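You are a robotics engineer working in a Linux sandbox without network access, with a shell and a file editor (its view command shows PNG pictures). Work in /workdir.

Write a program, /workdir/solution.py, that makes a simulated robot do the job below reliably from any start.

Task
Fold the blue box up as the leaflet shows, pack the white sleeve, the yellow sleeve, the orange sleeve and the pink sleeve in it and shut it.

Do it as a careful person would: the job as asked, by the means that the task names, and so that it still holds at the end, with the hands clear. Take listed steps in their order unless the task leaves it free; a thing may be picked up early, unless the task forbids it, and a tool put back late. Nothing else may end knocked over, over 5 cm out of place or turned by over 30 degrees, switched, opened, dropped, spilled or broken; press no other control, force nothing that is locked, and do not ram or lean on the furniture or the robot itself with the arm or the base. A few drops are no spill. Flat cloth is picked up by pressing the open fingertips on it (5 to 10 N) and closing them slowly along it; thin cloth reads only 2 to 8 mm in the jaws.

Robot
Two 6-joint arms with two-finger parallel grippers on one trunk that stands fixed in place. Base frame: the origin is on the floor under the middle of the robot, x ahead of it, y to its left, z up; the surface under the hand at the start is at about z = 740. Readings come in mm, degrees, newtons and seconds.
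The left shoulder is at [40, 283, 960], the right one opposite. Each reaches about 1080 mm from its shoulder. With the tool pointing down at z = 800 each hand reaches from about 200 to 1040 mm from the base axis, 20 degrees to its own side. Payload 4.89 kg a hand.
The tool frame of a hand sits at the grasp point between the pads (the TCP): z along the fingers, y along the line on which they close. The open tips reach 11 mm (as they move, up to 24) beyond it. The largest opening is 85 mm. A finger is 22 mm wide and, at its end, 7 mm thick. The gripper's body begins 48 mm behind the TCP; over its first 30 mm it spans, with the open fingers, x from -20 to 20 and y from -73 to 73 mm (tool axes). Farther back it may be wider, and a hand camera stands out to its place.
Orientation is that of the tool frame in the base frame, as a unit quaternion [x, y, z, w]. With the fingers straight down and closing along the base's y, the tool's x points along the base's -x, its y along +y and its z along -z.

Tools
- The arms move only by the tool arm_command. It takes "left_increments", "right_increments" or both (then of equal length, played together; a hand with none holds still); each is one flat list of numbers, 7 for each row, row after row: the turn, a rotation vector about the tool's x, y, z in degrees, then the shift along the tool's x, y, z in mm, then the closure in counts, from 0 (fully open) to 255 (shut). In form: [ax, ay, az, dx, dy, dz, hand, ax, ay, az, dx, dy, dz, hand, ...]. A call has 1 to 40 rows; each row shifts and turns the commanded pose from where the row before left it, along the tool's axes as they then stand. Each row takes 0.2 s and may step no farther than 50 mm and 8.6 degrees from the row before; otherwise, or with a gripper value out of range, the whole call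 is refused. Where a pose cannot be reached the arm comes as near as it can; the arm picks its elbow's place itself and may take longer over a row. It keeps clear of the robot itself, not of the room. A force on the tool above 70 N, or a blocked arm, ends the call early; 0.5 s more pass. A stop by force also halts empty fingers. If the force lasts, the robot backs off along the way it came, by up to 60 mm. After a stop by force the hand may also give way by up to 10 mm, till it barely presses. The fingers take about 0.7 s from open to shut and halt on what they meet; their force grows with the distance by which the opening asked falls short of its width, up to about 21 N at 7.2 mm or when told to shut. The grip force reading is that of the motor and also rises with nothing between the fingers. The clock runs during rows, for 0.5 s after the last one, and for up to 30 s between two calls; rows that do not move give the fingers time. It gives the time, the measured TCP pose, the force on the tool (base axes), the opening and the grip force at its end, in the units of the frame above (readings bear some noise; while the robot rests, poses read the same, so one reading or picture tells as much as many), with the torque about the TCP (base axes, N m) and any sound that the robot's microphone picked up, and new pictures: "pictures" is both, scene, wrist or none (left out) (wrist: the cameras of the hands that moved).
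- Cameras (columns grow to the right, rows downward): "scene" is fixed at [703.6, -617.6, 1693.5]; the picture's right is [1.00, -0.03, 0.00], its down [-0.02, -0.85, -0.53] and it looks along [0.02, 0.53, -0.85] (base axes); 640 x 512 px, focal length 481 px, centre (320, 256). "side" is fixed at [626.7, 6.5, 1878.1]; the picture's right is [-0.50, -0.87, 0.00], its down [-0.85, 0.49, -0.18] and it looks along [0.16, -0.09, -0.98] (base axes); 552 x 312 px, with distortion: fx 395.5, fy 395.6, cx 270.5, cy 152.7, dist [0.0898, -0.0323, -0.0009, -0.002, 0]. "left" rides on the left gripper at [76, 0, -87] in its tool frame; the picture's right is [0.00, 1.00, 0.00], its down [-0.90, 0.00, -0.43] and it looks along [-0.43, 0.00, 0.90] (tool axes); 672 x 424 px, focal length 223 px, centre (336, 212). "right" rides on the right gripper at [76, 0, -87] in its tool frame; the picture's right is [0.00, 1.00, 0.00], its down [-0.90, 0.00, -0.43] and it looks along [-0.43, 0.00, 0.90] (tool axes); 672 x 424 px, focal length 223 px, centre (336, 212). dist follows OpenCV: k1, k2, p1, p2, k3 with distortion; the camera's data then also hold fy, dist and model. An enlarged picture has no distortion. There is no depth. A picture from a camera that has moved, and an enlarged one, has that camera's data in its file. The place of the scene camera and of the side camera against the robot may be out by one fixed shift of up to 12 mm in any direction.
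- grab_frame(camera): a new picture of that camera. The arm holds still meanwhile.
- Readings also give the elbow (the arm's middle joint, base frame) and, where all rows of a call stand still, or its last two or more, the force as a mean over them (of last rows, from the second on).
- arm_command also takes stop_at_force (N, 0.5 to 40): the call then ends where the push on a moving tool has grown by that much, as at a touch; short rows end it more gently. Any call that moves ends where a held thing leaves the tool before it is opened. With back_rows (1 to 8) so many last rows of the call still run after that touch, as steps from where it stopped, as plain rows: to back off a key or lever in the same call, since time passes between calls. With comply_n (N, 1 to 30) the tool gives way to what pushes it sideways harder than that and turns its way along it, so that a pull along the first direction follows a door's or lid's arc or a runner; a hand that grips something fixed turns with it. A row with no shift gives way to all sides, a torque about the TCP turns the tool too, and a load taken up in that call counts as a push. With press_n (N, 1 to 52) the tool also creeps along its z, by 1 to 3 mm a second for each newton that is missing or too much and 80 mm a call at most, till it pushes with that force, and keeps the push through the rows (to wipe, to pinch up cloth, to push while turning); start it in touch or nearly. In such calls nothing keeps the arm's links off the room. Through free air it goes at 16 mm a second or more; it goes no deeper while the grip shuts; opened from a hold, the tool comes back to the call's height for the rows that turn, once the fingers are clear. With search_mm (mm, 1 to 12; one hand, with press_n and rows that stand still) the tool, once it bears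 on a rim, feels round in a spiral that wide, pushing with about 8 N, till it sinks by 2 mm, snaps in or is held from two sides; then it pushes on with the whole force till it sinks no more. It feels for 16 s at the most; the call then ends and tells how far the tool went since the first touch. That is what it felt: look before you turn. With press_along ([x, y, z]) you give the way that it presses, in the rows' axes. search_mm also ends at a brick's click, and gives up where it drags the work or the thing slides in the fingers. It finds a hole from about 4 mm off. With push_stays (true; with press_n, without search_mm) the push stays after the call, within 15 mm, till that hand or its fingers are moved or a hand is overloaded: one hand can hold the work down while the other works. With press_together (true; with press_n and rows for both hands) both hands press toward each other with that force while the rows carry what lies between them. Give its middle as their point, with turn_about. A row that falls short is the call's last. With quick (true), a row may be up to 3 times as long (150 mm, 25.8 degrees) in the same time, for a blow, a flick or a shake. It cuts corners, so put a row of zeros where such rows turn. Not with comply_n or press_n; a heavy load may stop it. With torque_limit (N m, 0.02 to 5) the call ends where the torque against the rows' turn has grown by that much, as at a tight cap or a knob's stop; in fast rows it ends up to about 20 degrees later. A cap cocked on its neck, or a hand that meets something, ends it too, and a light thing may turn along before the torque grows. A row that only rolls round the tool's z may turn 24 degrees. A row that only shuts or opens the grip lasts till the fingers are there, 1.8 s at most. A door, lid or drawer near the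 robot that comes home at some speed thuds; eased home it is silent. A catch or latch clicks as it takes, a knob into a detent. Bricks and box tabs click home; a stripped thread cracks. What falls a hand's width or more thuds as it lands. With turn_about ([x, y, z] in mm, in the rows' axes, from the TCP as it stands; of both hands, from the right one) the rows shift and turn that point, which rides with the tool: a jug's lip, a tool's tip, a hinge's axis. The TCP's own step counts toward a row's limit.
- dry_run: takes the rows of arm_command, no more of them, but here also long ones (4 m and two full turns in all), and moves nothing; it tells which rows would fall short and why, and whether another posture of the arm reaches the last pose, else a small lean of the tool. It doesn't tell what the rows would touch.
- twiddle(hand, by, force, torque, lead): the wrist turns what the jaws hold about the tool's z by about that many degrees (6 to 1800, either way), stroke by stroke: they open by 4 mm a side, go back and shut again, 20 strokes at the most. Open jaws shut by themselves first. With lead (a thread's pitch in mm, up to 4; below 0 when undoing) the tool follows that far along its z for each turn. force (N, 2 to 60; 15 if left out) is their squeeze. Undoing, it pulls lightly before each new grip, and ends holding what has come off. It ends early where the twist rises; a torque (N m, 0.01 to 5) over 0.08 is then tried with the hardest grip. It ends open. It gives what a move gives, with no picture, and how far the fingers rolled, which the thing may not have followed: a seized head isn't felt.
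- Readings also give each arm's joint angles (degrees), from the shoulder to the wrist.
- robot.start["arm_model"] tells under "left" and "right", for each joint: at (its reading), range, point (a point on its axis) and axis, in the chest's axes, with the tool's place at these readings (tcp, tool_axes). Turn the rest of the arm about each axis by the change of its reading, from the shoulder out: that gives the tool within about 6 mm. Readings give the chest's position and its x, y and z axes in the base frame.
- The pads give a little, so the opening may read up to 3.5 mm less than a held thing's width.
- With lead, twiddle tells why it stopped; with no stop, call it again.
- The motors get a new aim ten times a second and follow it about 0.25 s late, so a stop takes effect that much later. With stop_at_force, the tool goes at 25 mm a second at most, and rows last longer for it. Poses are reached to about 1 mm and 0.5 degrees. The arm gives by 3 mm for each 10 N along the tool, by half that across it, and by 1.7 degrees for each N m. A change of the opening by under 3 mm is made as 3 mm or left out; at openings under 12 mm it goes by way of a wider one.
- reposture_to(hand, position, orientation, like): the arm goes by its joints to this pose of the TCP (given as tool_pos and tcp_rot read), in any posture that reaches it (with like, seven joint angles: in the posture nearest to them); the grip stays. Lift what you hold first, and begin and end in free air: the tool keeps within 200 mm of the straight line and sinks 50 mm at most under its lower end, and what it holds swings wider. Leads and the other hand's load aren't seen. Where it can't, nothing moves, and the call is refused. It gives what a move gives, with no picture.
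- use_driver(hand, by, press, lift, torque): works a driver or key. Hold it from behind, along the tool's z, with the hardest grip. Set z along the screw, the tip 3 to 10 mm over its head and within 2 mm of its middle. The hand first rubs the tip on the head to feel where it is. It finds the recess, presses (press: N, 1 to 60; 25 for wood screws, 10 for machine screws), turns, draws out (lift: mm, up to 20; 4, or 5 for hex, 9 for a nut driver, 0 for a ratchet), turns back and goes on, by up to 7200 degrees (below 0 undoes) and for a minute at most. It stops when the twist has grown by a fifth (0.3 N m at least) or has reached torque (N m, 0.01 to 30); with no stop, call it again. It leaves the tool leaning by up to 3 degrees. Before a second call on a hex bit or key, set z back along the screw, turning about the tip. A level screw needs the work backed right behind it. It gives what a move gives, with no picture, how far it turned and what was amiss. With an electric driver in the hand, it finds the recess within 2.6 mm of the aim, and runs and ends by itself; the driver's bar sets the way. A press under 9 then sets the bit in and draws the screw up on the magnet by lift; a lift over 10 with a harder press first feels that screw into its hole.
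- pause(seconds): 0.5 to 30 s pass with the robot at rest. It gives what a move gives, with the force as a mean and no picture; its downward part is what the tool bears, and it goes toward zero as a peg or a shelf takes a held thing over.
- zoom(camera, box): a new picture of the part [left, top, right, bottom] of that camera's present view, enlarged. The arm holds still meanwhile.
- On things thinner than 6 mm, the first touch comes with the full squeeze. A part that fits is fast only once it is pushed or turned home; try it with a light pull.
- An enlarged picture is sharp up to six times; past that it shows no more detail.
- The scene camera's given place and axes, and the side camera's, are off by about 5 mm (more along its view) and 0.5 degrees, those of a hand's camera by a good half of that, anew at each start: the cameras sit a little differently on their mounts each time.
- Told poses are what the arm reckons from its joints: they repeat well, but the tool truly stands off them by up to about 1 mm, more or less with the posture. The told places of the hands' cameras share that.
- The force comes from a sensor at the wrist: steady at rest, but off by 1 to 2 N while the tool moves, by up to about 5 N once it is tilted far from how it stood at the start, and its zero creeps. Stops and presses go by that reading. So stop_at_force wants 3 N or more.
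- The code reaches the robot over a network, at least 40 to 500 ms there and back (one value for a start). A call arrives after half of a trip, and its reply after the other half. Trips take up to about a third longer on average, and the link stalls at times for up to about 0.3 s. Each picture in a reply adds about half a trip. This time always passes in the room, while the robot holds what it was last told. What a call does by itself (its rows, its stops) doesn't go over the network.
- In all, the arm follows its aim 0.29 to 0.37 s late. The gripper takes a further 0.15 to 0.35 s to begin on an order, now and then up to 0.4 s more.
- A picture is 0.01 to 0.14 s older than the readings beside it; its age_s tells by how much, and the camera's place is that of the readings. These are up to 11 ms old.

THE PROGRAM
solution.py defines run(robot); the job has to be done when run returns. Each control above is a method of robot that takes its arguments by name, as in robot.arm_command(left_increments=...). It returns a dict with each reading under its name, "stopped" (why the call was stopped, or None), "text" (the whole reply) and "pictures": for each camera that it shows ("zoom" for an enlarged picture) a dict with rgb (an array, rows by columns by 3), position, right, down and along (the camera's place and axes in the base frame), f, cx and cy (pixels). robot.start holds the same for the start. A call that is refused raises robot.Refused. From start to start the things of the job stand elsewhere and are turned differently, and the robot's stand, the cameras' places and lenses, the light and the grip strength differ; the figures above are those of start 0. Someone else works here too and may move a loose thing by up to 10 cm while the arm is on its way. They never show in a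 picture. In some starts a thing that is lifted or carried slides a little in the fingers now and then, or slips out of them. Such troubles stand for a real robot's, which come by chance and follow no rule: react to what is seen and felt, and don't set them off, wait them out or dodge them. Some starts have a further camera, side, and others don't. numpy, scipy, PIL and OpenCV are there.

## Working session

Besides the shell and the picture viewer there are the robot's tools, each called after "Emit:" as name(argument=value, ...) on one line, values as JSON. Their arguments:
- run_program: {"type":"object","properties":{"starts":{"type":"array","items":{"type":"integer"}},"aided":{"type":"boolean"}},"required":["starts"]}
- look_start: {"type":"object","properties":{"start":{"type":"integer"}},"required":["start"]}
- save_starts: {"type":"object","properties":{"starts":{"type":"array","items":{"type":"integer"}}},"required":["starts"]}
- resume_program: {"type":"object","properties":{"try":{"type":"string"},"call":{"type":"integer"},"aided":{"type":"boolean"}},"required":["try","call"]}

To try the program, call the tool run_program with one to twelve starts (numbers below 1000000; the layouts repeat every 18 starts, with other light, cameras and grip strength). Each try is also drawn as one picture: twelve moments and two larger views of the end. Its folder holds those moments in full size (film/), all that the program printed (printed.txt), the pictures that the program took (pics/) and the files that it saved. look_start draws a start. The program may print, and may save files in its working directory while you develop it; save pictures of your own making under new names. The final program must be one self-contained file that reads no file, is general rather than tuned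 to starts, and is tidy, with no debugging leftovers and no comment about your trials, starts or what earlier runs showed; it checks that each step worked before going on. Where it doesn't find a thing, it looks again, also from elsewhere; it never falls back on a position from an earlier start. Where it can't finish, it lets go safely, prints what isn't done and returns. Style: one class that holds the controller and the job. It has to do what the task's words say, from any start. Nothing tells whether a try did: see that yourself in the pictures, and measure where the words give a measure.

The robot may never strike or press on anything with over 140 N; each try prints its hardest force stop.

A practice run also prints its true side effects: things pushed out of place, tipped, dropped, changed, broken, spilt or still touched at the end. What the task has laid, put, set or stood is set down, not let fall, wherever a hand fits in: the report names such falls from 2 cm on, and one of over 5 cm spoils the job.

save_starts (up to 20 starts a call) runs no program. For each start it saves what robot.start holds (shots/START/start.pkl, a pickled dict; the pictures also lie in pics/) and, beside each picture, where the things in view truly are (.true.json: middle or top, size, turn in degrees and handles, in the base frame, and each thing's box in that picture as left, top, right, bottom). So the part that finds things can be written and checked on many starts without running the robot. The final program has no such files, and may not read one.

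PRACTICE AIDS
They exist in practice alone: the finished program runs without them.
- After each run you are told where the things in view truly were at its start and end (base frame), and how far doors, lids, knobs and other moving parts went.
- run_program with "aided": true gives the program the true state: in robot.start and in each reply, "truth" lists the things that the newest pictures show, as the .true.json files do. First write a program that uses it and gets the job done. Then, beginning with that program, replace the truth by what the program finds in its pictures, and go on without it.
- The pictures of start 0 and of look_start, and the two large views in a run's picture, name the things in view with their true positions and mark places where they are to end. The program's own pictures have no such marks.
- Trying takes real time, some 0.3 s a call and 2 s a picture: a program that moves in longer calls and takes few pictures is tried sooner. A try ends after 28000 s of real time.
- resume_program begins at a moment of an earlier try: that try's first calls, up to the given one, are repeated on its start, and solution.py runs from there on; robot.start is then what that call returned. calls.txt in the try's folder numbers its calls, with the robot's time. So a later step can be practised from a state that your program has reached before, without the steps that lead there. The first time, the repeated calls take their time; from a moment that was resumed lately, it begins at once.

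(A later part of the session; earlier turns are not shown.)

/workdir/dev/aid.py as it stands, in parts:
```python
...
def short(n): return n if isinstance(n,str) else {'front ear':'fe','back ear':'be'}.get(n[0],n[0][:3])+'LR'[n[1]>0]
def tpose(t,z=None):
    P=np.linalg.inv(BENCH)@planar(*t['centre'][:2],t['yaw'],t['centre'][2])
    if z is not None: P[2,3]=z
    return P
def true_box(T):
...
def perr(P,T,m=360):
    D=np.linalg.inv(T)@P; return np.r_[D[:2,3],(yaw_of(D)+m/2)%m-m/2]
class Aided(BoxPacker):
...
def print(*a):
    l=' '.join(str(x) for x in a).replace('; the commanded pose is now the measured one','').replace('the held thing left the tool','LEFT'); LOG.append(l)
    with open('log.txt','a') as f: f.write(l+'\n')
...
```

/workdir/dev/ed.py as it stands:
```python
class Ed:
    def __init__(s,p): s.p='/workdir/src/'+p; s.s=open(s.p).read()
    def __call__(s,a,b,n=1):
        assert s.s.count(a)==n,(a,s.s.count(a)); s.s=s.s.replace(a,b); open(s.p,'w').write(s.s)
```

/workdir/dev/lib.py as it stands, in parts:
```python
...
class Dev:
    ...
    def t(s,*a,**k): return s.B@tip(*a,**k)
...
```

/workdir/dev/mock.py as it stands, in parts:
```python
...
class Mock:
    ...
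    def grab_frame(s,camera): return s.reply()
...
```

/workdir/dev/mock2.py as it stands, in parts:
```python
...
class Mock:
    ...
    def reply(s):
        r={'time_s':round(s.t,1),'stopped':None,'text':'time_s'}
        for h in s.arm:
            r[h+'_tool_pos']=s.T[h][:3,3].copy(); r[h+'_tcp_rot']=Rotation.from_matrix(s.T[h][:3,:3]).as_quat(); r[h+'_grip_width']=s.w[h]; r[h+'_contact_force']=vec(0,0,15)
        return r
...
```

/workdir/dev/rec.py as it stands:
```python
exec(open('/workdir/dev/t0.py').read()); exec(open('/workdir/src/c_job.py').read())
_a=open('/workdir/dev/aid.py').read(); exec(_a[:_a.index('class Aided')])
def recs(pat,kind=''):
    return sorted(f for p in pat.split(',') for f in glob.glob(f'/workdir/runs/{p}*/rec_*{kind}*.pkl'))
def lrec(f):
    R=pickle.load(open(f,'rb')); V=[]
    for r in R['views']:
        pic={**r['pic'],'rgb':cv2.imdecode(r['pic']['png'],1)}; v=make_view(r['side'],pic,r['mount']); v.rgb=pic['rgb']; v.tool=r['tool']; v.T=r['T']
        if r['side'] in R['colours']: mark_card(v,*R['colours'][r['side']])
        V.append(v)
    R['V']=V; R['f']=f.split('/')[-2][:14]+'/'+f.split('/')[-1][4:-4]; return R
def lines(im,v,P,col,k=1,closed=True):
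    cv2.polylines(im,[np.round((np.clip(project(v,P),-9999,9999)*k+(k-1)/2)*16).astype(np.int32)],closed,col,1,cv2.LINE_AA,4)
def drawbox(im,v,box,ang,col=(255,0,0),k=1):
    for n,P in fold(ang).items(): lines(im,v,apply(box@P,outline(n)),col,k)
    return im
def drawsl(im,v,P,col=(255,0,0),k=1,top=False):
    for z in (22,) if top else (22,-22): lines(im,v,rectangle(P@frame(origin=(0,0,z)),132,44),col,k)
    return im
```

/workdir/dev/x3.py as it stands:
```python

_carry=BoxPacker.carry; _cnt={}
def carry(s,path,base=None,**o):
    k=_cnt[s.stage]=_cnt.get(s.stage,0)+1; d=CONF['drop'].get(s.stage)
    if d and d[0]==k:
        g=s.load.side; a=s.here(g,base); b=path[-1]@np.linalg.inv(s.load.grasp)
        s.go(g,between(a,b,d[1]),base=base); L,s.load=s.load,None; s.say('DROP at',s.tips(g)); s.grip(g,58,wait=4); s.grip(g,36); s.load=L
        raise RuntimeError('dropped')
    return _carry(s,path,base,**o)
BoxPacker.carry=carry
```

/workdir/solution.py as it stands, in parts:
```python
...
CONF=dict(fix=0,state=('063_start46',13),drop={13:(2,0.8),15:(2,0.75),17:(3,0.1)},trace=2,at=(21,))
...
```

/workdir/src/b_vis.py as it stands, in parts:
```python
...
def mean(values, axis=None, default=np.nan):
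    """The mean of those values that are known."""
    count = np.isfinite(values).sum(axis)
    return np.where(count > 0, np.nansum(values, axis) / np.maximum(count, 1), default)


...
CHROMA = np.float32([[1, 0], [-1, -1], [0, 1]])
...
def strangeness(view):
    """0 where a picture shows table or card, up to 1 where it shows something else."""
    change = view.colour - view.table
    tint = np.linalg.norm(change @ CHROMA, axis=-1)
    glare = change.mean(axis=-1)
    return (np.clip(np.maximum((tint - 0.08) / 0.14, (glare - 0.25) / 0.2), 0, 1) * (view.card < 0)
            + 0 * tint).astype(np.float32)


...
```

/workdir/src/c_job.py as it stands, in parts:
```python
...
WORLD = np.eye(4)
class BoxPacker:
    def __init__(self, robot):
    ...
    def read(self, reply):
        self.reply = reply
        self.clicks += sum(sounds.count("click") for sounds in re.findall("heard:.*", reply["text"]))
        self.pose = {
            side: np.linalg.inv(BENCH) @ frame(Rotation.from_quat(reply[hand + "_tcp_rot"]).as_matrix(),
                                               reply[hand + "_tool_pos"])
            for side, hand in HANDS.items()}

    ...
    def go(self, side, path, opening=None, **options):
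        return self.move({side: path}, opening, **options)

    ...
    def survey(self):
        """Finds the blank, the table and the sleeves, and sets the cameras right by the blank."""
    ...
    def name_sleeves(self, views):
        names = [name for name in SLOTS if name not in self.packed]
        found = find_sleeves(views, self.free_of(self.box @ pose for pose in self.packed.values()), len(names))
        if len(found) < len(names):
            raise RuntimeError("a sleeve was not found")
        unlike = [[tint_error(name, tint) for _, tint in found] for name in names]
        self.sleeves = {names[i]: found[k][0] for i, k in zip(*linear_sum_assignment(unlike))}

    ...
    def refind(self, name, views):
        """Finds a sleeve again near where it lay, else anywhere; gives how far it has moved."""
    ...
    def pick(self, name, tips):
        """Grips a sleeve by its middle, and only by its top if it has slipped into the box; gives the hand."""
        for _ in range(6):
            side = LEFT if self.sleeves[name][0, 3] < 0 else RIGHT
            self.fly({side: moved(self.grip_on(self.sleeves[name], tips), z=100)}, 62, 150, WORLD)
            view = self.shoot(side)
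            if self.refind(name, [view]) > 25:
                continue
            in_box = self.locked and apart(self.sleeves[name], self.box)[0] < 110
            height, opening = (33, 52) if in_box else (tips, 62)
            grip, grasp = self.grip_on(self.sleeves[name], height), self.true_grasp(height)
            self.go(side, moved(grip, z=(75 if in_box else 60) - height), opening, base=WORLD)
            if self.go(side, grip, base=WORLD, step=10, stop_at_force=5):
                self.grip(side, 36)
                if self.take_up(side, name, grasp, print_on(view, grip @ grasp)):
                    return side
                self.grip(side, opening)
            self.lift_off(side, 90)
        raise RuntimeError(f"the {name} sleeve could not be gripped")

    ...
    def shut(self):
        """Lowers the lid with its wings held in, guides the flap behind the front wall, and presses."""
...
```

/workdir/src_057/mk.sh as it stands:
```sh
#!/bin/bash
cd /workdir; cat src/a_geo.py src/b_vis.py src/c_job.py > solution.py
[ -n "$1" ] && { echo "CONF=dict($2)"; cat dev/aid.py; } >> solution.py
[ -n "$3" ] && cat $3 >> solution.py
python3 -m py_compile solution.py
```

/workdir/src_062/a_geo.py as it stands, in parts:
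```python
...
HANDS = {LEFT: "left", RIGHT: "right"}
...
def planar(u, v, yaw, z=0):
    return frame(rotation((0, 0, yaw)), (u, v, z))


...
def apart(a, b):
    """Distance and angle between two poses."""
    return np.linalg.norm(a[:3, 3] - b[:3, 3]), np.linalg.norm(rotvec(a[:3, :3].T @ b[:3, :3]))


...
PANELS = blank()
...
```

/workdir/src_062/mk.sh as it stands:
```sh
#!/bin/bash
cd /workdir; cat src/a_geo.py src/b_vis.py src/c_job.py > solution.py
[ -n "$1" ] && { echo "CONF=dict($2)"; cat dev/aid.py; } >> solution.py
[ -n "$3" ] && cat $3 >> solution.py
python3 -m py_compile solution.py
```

View /workdir/dev/v.png

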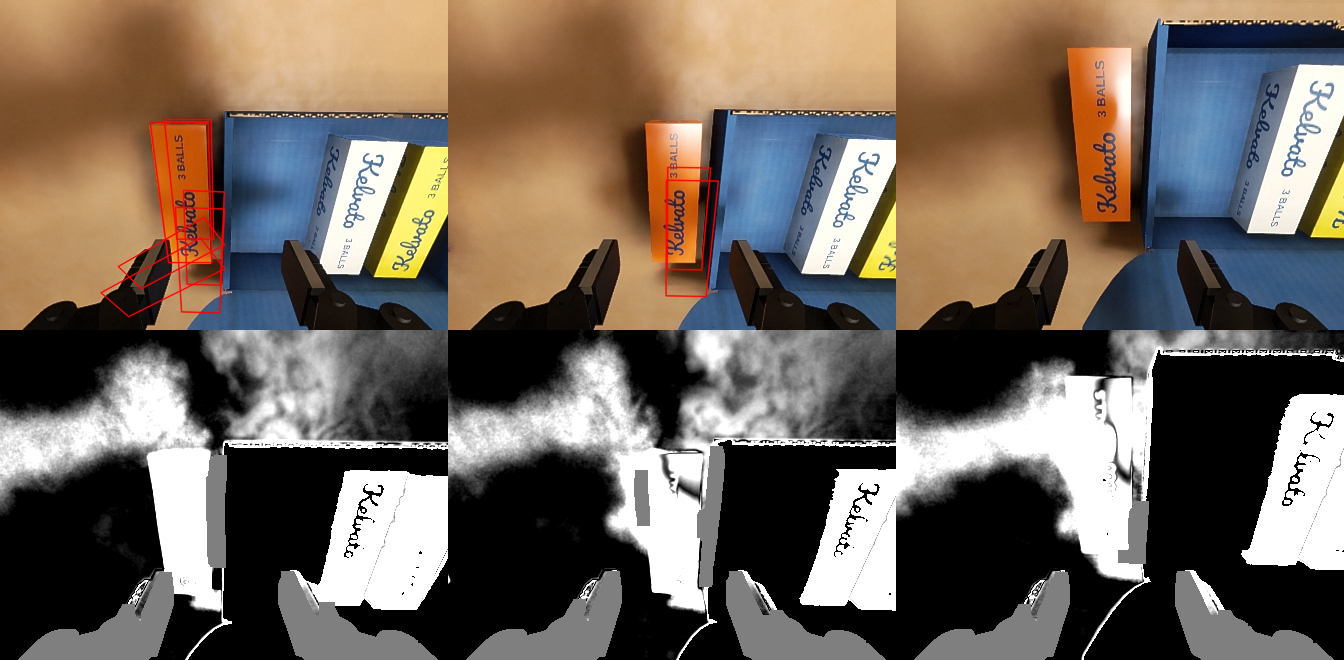

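```bash
cd /workdir && nproc && cat > dev/t43.py <<'E'
exec(open('/workdir/dev/rec.py').read())
from multiprocessing import Pool
cv2.setNumThreads(1)
def mk(k):
    def strangeness(view):
        change = view.colour - view.table
        glare = change.mean(axis=-1)
        tint = np.linalg.norm(change @ CHROMA, axis=-1) + k * np.clip(glare, -1.2, 0)
        return (np.clip(np.maximum((tint - 0.08) / 0.14, (glare - 0.25) / 0.2), 0, 1) * (view.card < 0) + 0 * tint).astype(np.float32)
    return strangeness
KS=(0,0.15,0.3)
def one(f):
    global strangeness
    R=lrec(f); n=R['name']
    if n+' sleeve' not in R['T']: return None
    P=tpose(R['T'][n+' sleeve'])
    if abs(P[2,3]-23)>4: return None
    out=[]
    for k in KS:
        strangeness=mk(k)
        j=BoxPacker.__new__(BoxPacker); j.box=R['box']; j.table=R['table']; j.packed=R['packed']; j.sleeves=dict(R['sleeves']); j.name_sleeves=j.sweep=lambda *a:None
        d=j.refind(n,R['V']); out.append(np.abs(perr(j.sleeves[n],P,180)).max() if np.isfinite(d) else -1)
    return R['f'],n,out
F=recs('053,057,063,066,067,068','refind')
with Pool(8) as p: O=[o for o in p.map(one,F) if o]
E=np.array([o[2] for o in O]); print(len(O),'bad',(E>5).sum(0),'lost',(E<0).sum(0))
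for o in O:
    if max(o[2])>5 or min(o[2])<0: print(o[0],o[1],np.array(o[2]))
E
time python3 dev/t43.py
```

```text
2
208 bad [5 2 1] lost [5 1 1]
068_start46/15_064_refind orange [44.3  2.6  2.6]
068_start46/15_065_refind orange [-1.   2.4  2.4]
068_start46/15_068_refind orange [37.6  2.   2. ]
068_start46/15_069_refind orange [-1.  1.  1.]
068_start46/15_072_refind orange [-1.  1.  1.]
068_start46/15_074_refind orange [39.   2.4  2.4]
068_start46/15_075_refind orange [70.  70.2  4.8]
068_start46/15_076_refind orange [-1 -1 -1]
068_start46/15_078_refind orange [45.3 13.  13. ]
068_start46/15_079_refind orange [-1.  2.  2.]
real	1m13.749s
user	2m23.110s
sys	0m2.786s
```

```bash
cd /workdir && cat > dev/t44.py <<'E'
src=open('/workdir/dev/t43.py').read(); exec(src[:src.index('KS=')])
KS=(0,0.25,0.4)
def one(f):
    global strangeness
    R=lrec(f); j=BoxPacker.__new__(BoxPacker); j.packed=R['packed']; j.colours={}; j.mount={g:np.eye(4) for g in HANDS}; j.box=R['box']; j.table=R['table']
    if R['stage']==0:
        j.sweep=lambda st:R['V']; j.name_sleeves=lambda v:None; j.survey(); del j.name_sleeves
    out=[]
    for k in KS:
        strangeness=mk(k)
        try: j.name_sleeves(R['V']); out.append(max(np.abs(perr(j.sleeves[n],tpose(R['T'][n+' sleeve']),180)).max() for n in j.sleeves if n+' sleeve' in R['T']))
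        except (RuntimeError,ValueError): out.append(-1)
    return R['f'],out
F=[f for f in recs('053,057,063,068','sweep') if 'rec_00' in f or 'rec_15' in f]
with Pool(2) as p: O=p.map(one,F)
E=np.array([o[1] for o in O]); print(len(O),'bad',(E>8).sum(0),'lost',(E<0).sum(0),E.mean(0))
for o in O:
    if max(o[1])>6 or min(o[1])<0: print(o[0],np.array(o[1]))
E
time python3 dev/t44.py
```

```text
26 bad [0 0 0] lost [3 1 1] [1.4 1.6 1.6]
068_start46/15_066_sweep [-1 -1 -1]
068_start46/15_070_sweep [-1.   2.1  2.1]
068_start46/15_080_sweep [-1.  2.  2.]
real	1m43.244s
user	3m6.602s
sys	0m6.393s
```

```bash
cd /workdir && python3 - <<'E'
import sys; sys.path.insert(0,'dev')
from ed import Ed
rep=Ed('b_vis.py')
rep('''    """0 where a picture shows table or card, up to 1 where it shows something else."""
    change = view.colour - view.table
    tint = np.linalg.norm(change @ CHROMA, axis=-1)
    glare = change.mean(axis=-1)
    return (np.clip(np.maximum((tint - 0.08) / 0.14, (glare - 0.25) / 0.2), 0, 1) * (view.card < 0)
            + 0 * tint).astype(np.float32)
''','''    """0 where a picture shows card or table, which shadows tint a little; up to 1 where it shows something else."""
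    change = view.colour - view.table
    light = change.mean(axis=-1)
    tint = np.linalg.norm(change @ CHROMA, axis=-1) + 0.3 * np.clip(light, -1.2, 0)
    return np.float32(np.clip(np.maximum((tint - 0.08) / 0.14, (light - 0.25) / 0.2), 0, 1) * (view.card < 0))
''')
E
src/mk.sh aid "fix=0,state=('063_start46',13),drop={15:(2,0.75),17:(3,0.1)},trace=2,at=(21,)" dev/x3.py
```

```text
(no output)
```

Emit:
resume_program(try="063_start46", call=351, aided=true)

```text
start 46: the program ran to its end; ended at 959 s after 226 calls; force stops 0; side effects: none; picture: runs/069_start46/film.png
truly, at the start (base frame, mm): blue box middle [656.0, -57.0, 741.0], turned -142.0 degrees; white sleeve middle [620.0, 231.0, 762.0], turned 56.0 degrees; blue box inside top [659.0, -60.0, 742.0], turned -142.0 degrees; yellow sleeve middle [562.0, 367.0, 762.0], turned 153.0 degrees; orange sleeve middle [525.0, -336.0, 762.0], turned -60.0 degrees; pink sleeve middle [640.0, -444.0, 762.0], turned 178.0 degrees; blue box left front ear middle [707.0, 118.0, 741.0], turned to -0.0 degrees (shut 90.0, open 0.0); blue box front wall middle [590.0, 30.0, 741.0], turned to 0.0 degrees (shut 90.0, open 0.0); blue box right lid wing middle [690.0, -311.0, 741.0], turned to 0.0 degrees (shut 90.0, open 0.0); blue box right back ear middle [606.0, -232.0, 741.0], turned to 0.0 degrees (shut 90.0, open 0.0); blue box left outer wall middle [771.0, 31.0, 741.0], turned to 0.0 degrees (shut 90.0, open 0.0); blue box left wall top middle [797.0, 51.0, 741.0], turned to 0.0 degrees (shut 90.0, open 0.0); blue box left inner wall middle [823.0, 72.0, 741.0], turned to 0.0 degrees (shut 90.0, open 0.0); blue box lid middle [789.0, -230.0, 741.0], turned to 0.0 degrees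 (shut 90.0, open 0.0); blue box right inner wall middle [489.0, -185.0, 741.0], turned to 0.0 degrees (shut 90.0, open 0.0); blue box right wall top middle [516.0, -165.0, 741.0], turned to 0.0 degrees (shut 90.0, open 0.0)
truly, at the end (base frame, mm): blue box middle [621.0, 2.0, 741.0], turned -90.0 degrees; white sleeve middle [628.0, 4.0, 764.0], turned 0.0 degrees; blue box inside top [625.0, 2.0, 742.0], turned -90.0 degrees; yellow sleeve middle [631.0, 67.0, 764.0], turned -180.0 degrees; orange sleeve middle [617.0, -148.0, 762.0], turned 3.0 degrees; pink sleeve middle [640.0, -444.0, 762.0], turned 178.0 degrees; blue box left lid wing middle [715.0, 131.0, 883.0], turned to 0.1 degrees (shut 90.0, open 0.0); blue box right lid wing middle [716.0, -127.0, 883.0], turned to 1.1 degrees (shut 90.0, open 0.0); blue box tuck flap middle [736.0, 2.0, 982.0], turned to -0.0 degrees (shut 90.0, open 0.0); blue box left wall top middle [620.0, 113.0, 803.0], turned to 88.2 degrees (shut 90.0, open 0.0); blue box right wall top middle [621.0, -110.0, 803.0], turned to 90.8 degrees (shut 90.0, open 0.0); blue box lid middle [715.0, 2.0, 879.0], turned to -10.7 degrees (shut 90.0, open 0.0); blue box left outer wall middle [620.0, 115.0, 772.0], turned to 89.6 degrees (shut 90.0, open 0.0); blue box right outer wall middle [621.0, -112.0, 772.0], turned to 89.6 degrees (shut 90.0, open 0.0); blue box left inner wall middle [620.0, 110.0, 773.0], turned to 91.1 degrees (shut 90.0, open 0.0); blue box right inner wall middle [621.0, -107.0, 772.0], turned to 88.5 degrees (shut 90.0, open 0.0)
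truly, parts that move: blue box left front ear turns from 90 (shut) to 0 (open) degrees: -0 at the start, -0 to 89.7 on the way, 89.7 at the end; blue box front wall turns from 90 (shut) to 0 (open) degrees: 0 at the start, 0 to 90.6 on the way, 90.5 at the end; blue box right lid wing turns from 90 (shut) to 0 (open) degrees: 0 at the start, 0 to 1.1 on the way, 1.1 at the end; blue box right back ear turns from 90 (shut) to 0 (open) degrees: 0 at the start, 0 to 89.7 on the way, 89.7 at the end; blue box left outer wall turns from 90 (shut) to 0 (open) degrees: 0 at the start, 0 to 89.6 on the way, 89.6 at the end; blue box left wall top turns from 90 (shut) to 0 (open) degrees: 0 at the start, 0 to 88.2 on the way, 88.2 at the end; blue box left inner wall turns from 90 (shut) to 0 (open) degrees: 0 at the start, 0 to 91.1 on the way, 91.1 at the end; blue box lid turns from 90 (shut) to 0 (open) degrees: 0 at the start, -10.7 to 0 on the way, -10.7 at the end
Could not pack the orange sleeve: the orange sleeve could not be gripped.
```

```bash
cd /workdir && d=$(ls -d runs/069*); sed -E 's/ +/ /g' $d/log.txt | grep -v " box \[" | cut -c1-170 | uniq | head -70
```

```text
13 pack the white sleeve 652.0
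 [685] ! stopped in row 4 (left hand): touch on the row's line, as far along as the tool got
 [697] packed w [-5. 6. 0.] [-6. 7. -0.]
14 pack the yellow sleeve 696.8
 [701] refind yellow 1 err [ 3. -0.1 -0.6] 
 [729] ! stopped in row 4 (left hand): touch on the row's line, as far along as the tool got
 [741] packed w [-5. 6. 0.] [-2. 7. -0.] y [-67. 7. 1.] [-65. 11. -0.]
15 pack the orange sleeve 740.7
 [766] DROP at [112.5 -7.6 101.7]
Could not pack the orange sleeve: dropped.
 [788] refind orange 36 err [-2.5 0.7 0.6] 
 [794] ! stopped in row 1 (right hand): touch on the row's line, as far along as the tool got
 [800] refind orange 3 err [-0.6 3.7 -5.2] BAD
 [802] ! stopped in row 1 (right hand): touch on the row's line, as far along as the tool got
 [808] refind orange 4 err [-3.4 0.8 1. ] 
 [811] ! stopped in row 1 (right hand): touch on the row's line, as far along as the tool got
 [816] refind orange 4 err [ 0.1 2.6 -2.6] 
 [819] ! stopped in row 2 (right hand): touch on the row's line, as far along as the tool got
 [824] refind orange 3 err [-3. 1.4 1. ] 
 [827] ! stopped in row 2 (right hand): touch on the row's line, as far along as the tool got
Could not pack the orange sleeve: the orange sleeve could not be gripped.
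 [847] ! stopped in row 1 (right hand): touch on the row's line, as far along as the tool got
 [852] refind orange 2 err [-3. 1.2 2. ] 
 [855] ! stopped in row 1 (right hand): touch on the row's line, as far along as the tool got
 [860] refind orange 3 err [-0.1 2.5 -2.6] 
 [863] ! stopped in row 2 (right hand): touch on the row's line, as far along as the tool got
 [869] refind orange 3 err [-3. 1.2 1. ] 
 [872] ! stopped in row 2 (right hand): touch on the row's line, as far along as the tool got
 [880] ! stopped in row 1 (right hand): touch on the row's line, as far along as the tool got
 [885] refind orange 3 err [ 0.2 3. -5.2] BAD
 [888] ! stopped in row 1 (right hand): touch on the row's line, as far along as the tool got
Could not pack the orange sleeve: the orange sleeve could not be gripped.
 [905] refind orange 4 err [-3. 1.2 1.4] 
 [908] ! stopped in row 1 (right hand): touch on the row's line, as far along as the tool got
 [916] ! stopped in row 1 (right hand): touch on the row's line, as far along as the tool got
 [925] ! stopped in row 2 (right hand): touch on the row's line, as far along as the tool got
 [930] refind orange 3 err [-3.4 1. 0.6] 
 [933] ! stopped in row 1 (right hand): touch on the row's line, as far along as the tool got
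 [941] ! stopped in row 1 (right hand): touch on the row's line, as far along as the tool got
 [949] ! stopped in row 2 (right hand): touch on the row's line, as far along as the tool got
Could not pack the orange sleeve: the orange sleeve could not be gripped.
```

```bash
cd /workdir && python3 - <<'E'
import sys; sys.path.insert(0,'dev')
from ed import Ed
rep=Ed('c_job.py')
rep('''and only by its top if it has slipped into the box; gives the hand.''','''only near its top if it fell in or beside the box; gives the hand.''')
rep('''            in_box = self.locked and apart(self.sleeves[name], self.box)[0] < 110
            height, opening = (33, 52) if in_box else (tips, 62)
''','''            cramped = self.locked and apart(self.sleeves[name], self.box)[0] < 170
            height, opening = (33, 52) if cramped else (tips, 62)
''')
rep("(75 if in_box else 60)","(75 if cramped else 60)")
E
src/mk.sh aid "fix=0,state=('063_start46',13),drop={15:(2,0.75),17:(3,0.1)},trace=2,at=(21,)" dev/x3.py
```

```text
(no output)
```

Emit:
resume_program(try="063_start46", call=351, aided=true)

```text
start 46: the program ran to its end; ended at 971 s after 226 calls; force stops 0; side effects: full sleeve was dropped, not set down; orange sleeve was let fall 8 cm into its place; picture: runs/070_start46/film.png
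truly, at the start (base frame, mm): blue box middle [656.0, -57.0, 741.0], turned -142.0 degrees; white sleeve middle [620.0, 231.0, 762.0], turned 56.0 degrees; blue box inside top [659.0, -60.0, 742.0], turned -142.0 degrees; yellow sleeve middle [562.0, 367.0, 762.0], turned 153.0 degrees; orange sleeve middle [525.0, -336.0, 762.0], turned -60.0 degrees; pink sleeve middle [640.0, -444.0, 762.0], turned 178.0 degrees; blue box left front ear middle [707.0, 118.0, 741.0], turned to -0.0 degrees (shut 90.0, open 0.0); blue box front wall middle [590.0, 30.0, 741.0], turned to 0.0 degrees (shut 90.0, open 0.0); blue box right lid wing middle [690.0, -311.0, 741.0], turned to 0.0 degrees (shut 90.0, open 0.0); blue box right back ear middle [606.0, -232.0, 741.0], turned to 0.0 degrees (shut 90.0, open 0.0); blue box left outer wall middle [771.0, 31.0, 741.0], turned to 0.0 degrees (shut 90.0, open 0.0); blue box left wall top middle [797.0, 51.0, 741.0], turned to 0.0 degrees (shut 90.0, open 0.0); blue box left inner wall middle [823.0, 72.0, 741.0], turned to 0.0 degrees (shut 90.0, open 0.0); blue box lid middle [789.0, -230.0, 741.0], turned to 0.0 degrees (shut 90.0, open 0.0); blue box right inner wall middle [489.0, -185.0, 741.0], turned to 0.0 degrees (shut 90.0, open 0.0); blue box right wall top middle [516.0, -165.0, 741.0], turned to 0.0 degrees (shut 90.0, open 0.0)
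truly, at the end (base frame, mm): blue box middle [620.0, 3.0, 741.0], turned -90.0 degrees; white sleeve middle [627.0, 6.0, 764.0], turned 0.0 degrees; blue box inside top [624.0, 3.0, 742.0], turned -90.0 degrees; yellow sleeve middle [630.0, 68.0, 764.0], turned 180.0 degrees; orange sleeve middle [617.0, -147.0, 762.0], turned 4.0 degrees; pink sleeve middle [640.0, -444.0, 762.0], turned 178.0 degrees; blue box right lid wing middle [716.0, -126.0, 883.0], turned to 1.1 degrees (shut 90.0, open 0.0); blue box left lid wing middle [715.0, 132.0, 883.0], turned to 0.1 degrees (shut 90.0, open 0.0); blue box tuck flap middle [736.0, 3.0, 982.0], turned to -0.0 degrees (shut 90.0, open 0.0); blue box left wall top middle [620.0, 114.0, 803.0], turned to 88.2 degrees (shut 90.0, open 0.0); blue box right wall top middle [621.0, -109.0, 803.0], turned to 90.9 degrees (shut 90.0, open 0.0); blue box lid middle [715.0, 3.0, 879.0], turned to -10.7 degrees (shut 90.0, open 0.0); blue box left outer wall middle [620.0, 116.0, 772.0], turned to 89.6 degrees (shut 90.0, open 0.0); blue box right outer wall middle [621.0, -111.0, 772.0], turned to 89.6 degrees (shut 90.0, open 0.0); blue box left inner wall middle [620.0, 111.0, 773.0], turned to 91.1 degrees (shut 90.0, open 0.0); blue box right inner wall middle [621.0, -106.0, 772.0], turned to 88.4 degrees (shut 90.0, open 0.0)
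truly, parts that move: blue box left front ear turns from 90 (shut) to 0 (open) degrees: -0 at the start, -0 to 89.7 on the way, 89.7 at the end; blue box front wall turns from 90 (shut) to 0 (open) degrees: 0 at the start, 0 to 90.6 on the way, 90.5 at the end; blue box right lid wing turns from 90 (shut) to 0 (open) degrees: 0 at the start, 0 to 1.1 on the way, 1.1 at the end; blue box right back ear turns from 90 (shut) to 0 (open) degrees: 0 at the start, 0 to 89.7 on the way, 89.7 at the end; blue box left outer wall turns from 90 (shut) to 0 (open) degrees: 0 at the start, 0 to 89.6 on the way, 89.6 at the end; blue box left wall top turns from 90 (shut) to 0 (open) degrees: 0 at the start, 0 to 88.2 on the way, 88.2 at the end; blue box left inner wall turns from 90 (shut) to 0 (open) degrees: 0 at the start, 0 to 91.1 on the way, 91.1 at the end; blue box lid turns from 90 (shut) to 0 (open) degrees: 0 at the start, -10.7 to 0 on the way, -10.7 at the end
Could not pack the orange sleeve: the orange sleeve could not be gripped.
```

```bash
cd /workdir && d=$(ls -d runs/070*); sed -E 's/ +/ /g' $d/log.txt | grep -v " box \[" | cut -c1-170 | uniq | head -70
```

```text
13 pack the white sleeve 652.0
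 [696] packed w [-5. 6. 0.] [-6. 7. -0.]
14 pack the yellow sleeve 696.3
 [701] refind yellow 2 err [ 3.4 -0.5 -0.6] 
 [729] ! stopped in row 4 (left hand): touch on the row's line, as far along as the tool got
 [741] packed w [-5. 6. 0.] [-3. 7. -0.] y [-67. 6. 1.] [-66. 10. -0.]
15 pack the orange sleeve 740.6
 [766] DROP at [112.3 -7.6 101. ]
Could not pack the orange sleeve: dropped.
 [788] refind orange 35 err [-2.3 0.8 0.4] 
 [795] ! stopped in row 4 (right hand): touch on the row's line, as far along as the tool got
 [803] ! stopped in row 3 (right hand): touch on the row's line, as far along as the tool got
 [812] ! stopped in row 4 (right hand): touch on the row's line, as far along as the tool got
 [817] refind orange 2 err [-3.1 0.5 1.4] 
 [821] ! stopped in row 4 (right hand): touch on the row's line, as far along as the tool got
 [829] ! stopped in row 4 (right hand): touch on the row's line, as far along as the tool got
Could not pack the orange sleeve: the orange sleeve could not be gripped.
 [847] refind orange 2 err [-2.7 0.3 1.6] 
 [850] ! stopped in row 4 (right hand): touch on the row's line, as far along as the tool got
 [855] refind orange 3 err [-0.7 2.1 -3.6] 
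 [859] ! stopped in row 4 (right hand): touch on the row's line, as far along as the tool got
 [864] refind orange 3 err [-3.4 0.1 1. ] 
 [867] ! stopped in row 4 (right hand): touch on the row's line, as far along as the tool got
 [876] ! stopped in row 4 (right hand): touch on the row's line, as far along as the tool got
 [885] ! stopped in row 4 (right hand): touch on the row's line, as far along as the tool got
 [891] refind orange 3 err [-0.1 3.3 -6.2] BAD
 [895] ! stopped in row 4 (right hand): touch on the row's line, as far along as the tool got
Could not pack the orange sleeve: the orange sleeve could not be gripped.
 [912] refind orange 4 err [-2.8 0.1 1. ] 
 [915] ! stopped in row 4 (right hand): touch on the row's line, as far along as the tool got
 [921] refind orange 0 err [-3. 0.1 0.6] 
 [925] ! stopped in row 4 (right hand): touch on the row's line, as far along as the tool got
 [930] refind orange 0 err [-3.3 0.2 1. ] 
 [933] ! stopped in row 4 (right hand): touch on the row's line, as far along as the tool got
 [943] ! stopped in row 4 (right hand): touch on the row's line, as far along as the tool got
 [952] ! stopped in row 4 (right hand): touch on the row's line, as far along as the tool got
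 [957] refind orange 2 err [-2.7 0.6 1.2] 
 [961] ! stopped in row 4 (right hand): touch on the row's line, as far along as the tool got
Could not pack the orange sleeve: the orange sleeve could not be gripped.
```

```bash
cd /workdir && python3 - <<'E'
import sys; sys.path.insert(0,'dev')
from ed import Ed
rep=Ed('c_job.py')
rep('''            height, opening = (33, 52) if cramped else (tips, 62)
''','''            height, opening, force = (33, 52, 14) if cramped else (tips, 62, 5)
''')
rep("self.go(side, grip, base=WORLD, step=10, stop_at_force=5)","self.go(side, grip, base=WORLD, step=10, stop_at_force=force)")
E
src/mk.sh aid "fix=0,state=('063_start46',13),drop={15:(2,0.75),17:(3,0.1)},trace=2,at=(21,)" dev/x3.py
```

```text
(no output)
```

Emit:
resume_program(try="063_start46", call=351, aided=true)

```text
start 46: the program ran to its end; ended at 976 s after 226 calls; force stops 0; side effects: full sleeve was dropped, not set down; orange sleeve was let fall 7 cm into its place; picture: runs/071_start46/film.png
truly, at the start (base frame, mm): blue box middle [656.0, -57.0, 741.0], turned -142.0 degrees; white sleeve middle [620.0, 231.0, 762.0], turned 56.0 degrees; blue box inside top [659.0, -60.0, 742.0], turned -142.0 degrees; yellow sleeve middle [562.0, 367.0, 762.0], turned 153.0 degrees; orange sleeve middle [525.0, -336.0, 762.0], turned -60.0 degrees; pink sleeve middle [640.0, -444.0, 762.0], turned 178.0 degrees; blue box left front ear middle [707.0, 118.0, 741.0], turned to -0.0 degrees (shut 90.0, open 0.0); blue box front wall middle [590.0, 30.0, 741.0], turned to 0.0 degrees (shut 90.0, open 0.0); blue box right lid wing middle [690.0, -311.0, 741.0], turned to 0.0 degrees (shut 90.0, open 0.0); blue box right back ear middle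 [606.0, -232.0, 741.0], turned to 0.0 degrees (shut 90.0, open 0.0); blue box left outer wall middle [771.0, 31.0, 741.0], turned to 0.0 degrees (shut 90.0, open 0.0); blue box left wall top middle [797.0, 51.0, 741.0], turned to 0.0 degrees (shut 90.0, open 0.0); blue box left inner wall middle [823.0, 72.0, 741.0], turned to 0.0 degrees (shut 90.0, open 0.0); blue box lid middle [789.0, -230.0, 741.0], turned to 0.0 degrees (shut 90.0, open 0.0); blue box right inner wall middle [489.0, -185.0, 741.0], turned to 0.0 degrees (shut 90.0, open 0.0); blue box right wall top middle [516.0, -165.0, 741.0], turned to 0.0 degrees (shut 90.0, open 0.0)
truly, at the end (base frame, mm): blue box middle [620.0, 4.0, 741.0], turned -90.0 degrees; white sleeve middle [628.0, 6.0, 764.0], turned -1.0 degrees; blue box inside top [624.0, 4.0, 742.0], turned -90.0 degrees; yellow sleeve middle [630.0, 69.0, 764.0], turned 179.0 degrees; orange sleeve middle [617.0, -145.0, 762.0], turned -4.0 degrees; pink sleeve middle [640.0, -444.0, 762.0], turned 178.0 degrees; blue box left lid wing middle [716.0, 132.0, 883.0], turned to 0.1 degrees (shut 90.0, open 0.0); blue box right lid wing middle [715.0, -125.0, 883.0], turned to 1.1 degrees (shut 90.0, open 0.0); blue box tuck flap middle [735.0, 3.0, 982.0], turned to -0.0 degrees (shut 90.0, open 0.0); blue box left wall top middle [621.0, 115.0, 803.0], turned to 88.2 degrees (shut 90.0, open 0.0); blue box right wall top middle [620.0, -107.0, 803.0], turned to 91.1 degrees (shut 90.0, open 0.0); blue box lid middle [715.0, 3.0, 879.0], turned to -10.6 degrees (shut 90.0, open 0.0); blue box left outer wall middle [621.0, 117.0, 772.0], turned to 89.6 degrees (shut 90.0, open 0.0); blue box right outer wall middle [620.0, -110.0, 772.0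], turned to 89.6 degrees (shut 90.0, open 0.0); blue box left inner wall middle [621.0, 112.0, 773.0], turned to 91.1 degrees (shut 90.0, open 0.0); blue box right inner wall middle [620.0, -105.0, 772.0], turned to 88.2 degrees (shut 90.0, open 0.0)
truly, parts that move: blue box left front ear turns from 90 (shut) to 0 (open) degrees: -0 at the start, -0 to 89.7 on the way, 89.7 at the end; blue box front wall turns from 90 (shut) to 0 (open) degrees: 0 at the start, 0 to 90.6 on the way, 90.5 at the end; blue box right lid wing turns from 90 (shut) to 0 (open) degrees: 0 at the start, 0 to 1.1 on the way, 1.1 at the end; blue box right back ear turns from 90 (shut) to 0 (open) degrees: 0 at the start, 0 to 89.7 on the way, 89.7 at the end; blue box left outer wall turns from 90 (shut) to 0 (open) degrees: 0 at the start, 0 to 89.6 on the way, 89.6 at the end; blue box left wall top turns from 90 (shut) to 0 (open) degrees: 0 at the start, 0 to 88.2 on the way, 88.2 at the end; blue box left inner wall turns from 90 (shut) to 0 (open) degrees: 0 at the start, 0 to 91.1 on the way, 91.1 at the end; blue box lid turns from 90 (shut) to 0 (open) degrees: 0 at the start, -10.7 to 0 on the way, -10.6 at the end
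Could not pack the orange sleeve: the orange sleeve could not be gripped.
```

```bash
cd /workdir && d=$(ls -d runs/071*); sed -E 's/ +/ /g' $d/log.txt | grep -v " box \[" | cut -c1-170 | uniq | head -70
```

```text
13 pack the white sleeve 652.0
 [685] ! stopped in row 4 (left hand): touch on the row's line, as far along as the tool got
 [697] packed w [-5. 7. 0.] [-6. 7. -0.]
14 pack the yellow sleeve 696.8
 [701] refind yellow 1 err [ 3. -0.1 -0.6] 
 [729] ! stopped in row 4 (left hand): touch on the row's line, as far along as the tool got
 [741] packed w [-5. 7. 0.] [-3. 7. -1.] y [-65. 6. -1.] [-66. 9. -0.]
15 pack the orange sleeve 740.8
 [766] DROP at [113.5 -5.1 99.8]
Could not pack the orange sleeve: dropped.
 [789] refind orange 31 err [-2.6 0.5 0. ] 
 [792] refind orange 2 err [-3.4 -1.1 1.6] 
 [795] ! stopped in row 4 (right hand): touch on the row's line, as far along as the tool got
 [804] ! stopped in row 4 (right hand): touch on the row's line, as far along as the tool got
 [810] refind orange 3 err [-3. -1.5 1.6] 
 [814] ! stopped in row 4 (right hand): touch on the row's line, as far along as the tool got
 [823] ! stopped in row 4 (right hand): touch on the row's line, as far along as the tool got
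 [828] refind orange 3 err [-3.4 -1.1 1.6] 
 [832] ! stopped in row 4 (right hand): touch on the row's line, as far along as the tool got
Could not pack the orange sleeve: the orange sleeve could not be gripped.
 [854] ! stopped in row 4 (right hand): touch on the row's line, as far along as the tool got
 [859] refind orange 2 err [-3. -0.1 0.6] 
 [862] ! stopped in row 4 (right hand): touch on the row's line, as far along as the tool got
 [871] ! stopped in row 4 (right hand): touch on the row's line, as far along as the tool got
 [880] ! stopped in row 4 (right hand): touch on the row's line, as far along as the tool got
 [886] refind orange 2 err [-3. -1.5 1.6] 
 [890] ! stopped in row 4 (right hand): touch on the row's line, as far along as the tool got
 [899] ! stopped in row 4 (right hand): touch on the row's line, as far along as the tool got
Could not pack the orange sleeve: the orange sleeve could not be gripped.
 [916] refind orange 2 err [-3.4 -1.1 1. ] 
 [920] ! stopped in row 4 (right hand): touch on the row's line, as far along as the tool got
 [929] ! stopped in row 4 (right hand): touch on the row's line, as far along as the tool got
 [938] ! stopped in row 4 (right hand): touch on the row's line, as far along as the tool got
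 [948] ! stopped in row 4 (right hand): touch on the row's line, as far along as the tool got
 [953] refind orange 3 err [-3.4 -0.7 1.4] 
 [957] ! stopped in row 4 (right hand): touch on the row's line, as far along as the tool got
 [966] ! stopped in row 4 (right hand): touch on the row's line, as far along as the tool got
Could not pack the orange sleeve: the orange sleeve could not be gripped.
```

```bash
cd /workdir && python3 - <<'E'
import sys; sys.path.insert(0,'dev')
from ed import Ed
rep=Ed('c_job.py')
rep('''            height, opening, force = (33, 52, 14) if cramped else (tips, 62, 5)
''','''            height, opening = (33, 52) if cramped else (tips, 62)
''')
rep("stop_at_force=force)","stop_at_force=5)")
E
cat > dev/x6.py <<'E'

def run(robot):
    """shut from the state of an unaided try, box and angles from truth (+ bias)"""
    s=Aided.__new__(Aided); s.T={}; s.stage=21; s.k=0; s.rec=[]; s.log={}; s.lastS={}; BoxPacker.__init__(s,robot)
    def state(tag):
        r=robot.grab_frame(camera='scene'); T={t['name']:t for t in r.get('truth') or []}
        for c in ('left','right'): T.update({t['name']:t for t in robot.grab_frame(camera=c).get('truth') or []})
        B,a=true_box(T); _print(tag,perr(B,WORLD),{short(k):round(v) for k,v in a.items() if k in('lid','flap','front') or k[0]=='wing'},'FL',s.reply['left_contact_force'],'FR',s.reply['right_contact_force']); return B,a
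    B,a=state('start'); s.box=B@planar(0,CONF['bias'],0); s.locked=True
    s.angles={**dict.fromkeys(list(PANELS)[1:],90),'lid':-11,'flap':81}
    mv=s.move; n=[0]
    def move(*a,**k):
        r=mv(*a,**k); n[0]+=1
        if n[0]>=9: state(n[0])
        return r
    s.move=move; s.overview=lambda *a:None
    s.shut()
E
src/mk.sh aid "fix=0,bias=-2" dev/x6.py
```

```text
(no output)
```

Emit:
resume_program(try="062_start46", call=479, aided=true)

```text
start 46: the program ran to its end; ended at 944 s after 35 calls; force stops 0; side effects: none; picture: runs/072_start46/film.png
truly, at the start (base frame, mm): blue box middle [656.0, -57.0, 741.0], turned -142.0 degrees; white sleeve middle [620.0, 231.0, 762.0], turned 56.0 degrees; blue box inside top [659.0, -60.0, 742.0], turned -142.0 degrees; yellow sleeve middle [562.0, 367.0, 762.0], turned 153.0 degrees; orange sleeve middle [525.0, -336.0, 762.0], turned -60.0 degrees; pink sleeve middle [640.0, -444.0, 762.0], turned 178.0 degrees; blue box left front ear middle [707.0, 118.0, 741.0], turned to -0.0 degrees (shut 90.0, open 0.0); blue box front wall middle [590.0, 30.0, 741.0], turned to 0.0 degrees (shut 90.0, open 0.0); blue box right lid wing middle [690.0, -311.0, 741.0], turned to 0.0 degrees (shut 90.0, open 0.0); blue box right back ear middle [606.0, -232.0, 741.0], turned to 0.0 degrees (shut 90.0, open 0.0); blue box left outer wall middle [771.0, 31.0, 741.0], turned to 0.0 degrees (shut 90.0, open 0.0); blue box left wall top middle [797.0, 51.0, 741.0], turned to 0.0 degrees (shut 90.0, open 0.0); blue box left inner wall middle [823.0, 72.0, 741.0], turned to 0.0 degrees (shut 90.0, open 0.0); blue box lid middle [789.0, -230.0, 741.0], turned to 0.0 degrees (shut 90.0, open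 0.0); blue box right inner wall middle [489.0, -185.0, 741.0], turned to 0.0 degrees (shut 90.0, open 0.0); blue box right wall top middle [516.0, -165.0, 741.0], turned to 0.0 degrees (shut 90.0, open 0.0)
truly, at the end (base frame, mm): blue box middle [621.0, 2.0, 741.0], turned -90.0 degrees; white sleeve middle [630.0, 81.0, 764.0], turned 0.0 degrees; blue box inside top [625.0, 2.0, 742.0], turned -90.0 degrees; yellow sleeve middle [627.0, 37.0, 764.0], turned 180.0 degrees; orange sleeve middle [629.0, -7.0, 764.0], turned 0.0 degrees; pink sleeve middle [629.0, -66.0, 764.0], turned -180.0 degrees; blue box left wall top middle [622.0, 113.0, 803.0], turned to 88.5 degrees (shut 90.0, open 0.0); blue box lid middle [621.0, 2.0, 801.0], turned to 90.3 degrees (shut 90.0, open 0.0); blue box left lid wing middle [618.0, 107.0, 777.0], turned to 89.1 degrees (shut 90.0, open 0.0); blue box left inner wall middle [622.0, 110.0, 773.0], turned to 90.8 degrees (shut 90.0, open 0.0); blue box left outer wall middle [622.0, 116.0, 772.0], turned to 89.6 degrees (shut 90.0, open 0.0); blue box left front ear middle [578.0, 113.0, 771.0], turned to 89.7 degrees (shut 90.0, open 0.0); blue box left back ear middle [664.0, 113.0, 770.0], turned to 89.7 degrees (shut 90.0, open 0.0); blue box front wall middle [542.0, 2.0, 772.0], turned to 89.1 degrees (shut 90.0, open 0.0); blue box tuck flap middle [544.0, 2.0, 771.0], turned to 89.3 degrees (shut 90.0, open 0.0); blue box back wall middle [699.0, 2.0, 772.0], turned to 91.2 degrees (shut 90.0, open 0.0)
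truly, parts that move: blue box left front ear turns from 90 (shut) to 0 (open) degrees: -0 at the start, -9.2 to 160.3 on the way, 89.7 at the end; blue box front wall turns from 90 (shut) to 0 (open) degrees: 0 at the start, 0 to 142.5 on the way, 89.1 at the end; blue box right lid wing turns from 90 (shut) to 0 (open) degrees: 0 at the start, -0.1 to 116.9 on the way, 88.2 at the end; blue box right back ear turns from 90 (shut) to 0 (open) degrees: 0 at the start, -6.9 to 155.6 on the way, 89.7 at the end; blue box left outer wall turns from 90 (shut) to 0 (open) degrees: 0 at the start, -0.1 to 90.1 on the way, 89.6 at the end; blue box left wall top turns from 90 (shut) to 0 (open) degrees: 0 at the start, -0.2 to 100.7 on the way, 88.5 at the end; blue box left inner wall turns from 90 (shut) to 0 (open) degrees: 0 at the start, -0.6 to 106.4 on the way, 90.8 at the end; blue box lid turns from 90 (shut) to 0 (open) degrees: 0 at the start, -27.7 to 90.3 on the way, 90.3 at the end
start [ -2.  622.7  -0.3] {'winL': 61, 'winR': 61, 'flap': 76, 'lid': -11} FL [-1.8, -0.6, -0.1] FR [1.1, -0.5, 0.0]
9 [ -2.  621.4  -0.1] {'flap': 76, 'winL': 88, 'lid': 60, 'front': 90} FL [-1.8, -0.5, 1.2] FR [0.5, -0.9, 0.9]
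10 [ -1.8 621.2  -0.3] {'flap': 110, 'winL': 88, 'lid': 61, 'front': 90, 'winR': 88} FL [-1.7, -0.3, 0.6] FR [-1.2, -0.2, 1.2]
11 [ -1.8 621.2  -0.3] {'flap': 109, 'winL': 88, 'front': 90, 'lid': 71} FL [1.1, -1.3, 2.9] FR [-1.2, -0.7, -0.1]
12 [ -2.  621.4  -0.1] {'winL': 88, 'lid': 72, 'flap': 101, 'front': 90} FL [-0.6, 0.4, 1.5] FR [1.1, -0.9, 0.5]
13 [ -2.  621.4  -0.1] {'winL': 89, 'lid': 90, 'flap': 89, 'front': 89} FL [-1.1, -0.6, 3.6] FR [0.9, -1.4, 0.7]
14 [ -2.  621.4  -0.1] {'lid': 90, 'winL': 89, 'front': 89, 'flap': 89} FL [-1.8, -0.4, -0.3] FR [0.5, -1.0, 0.5]
```

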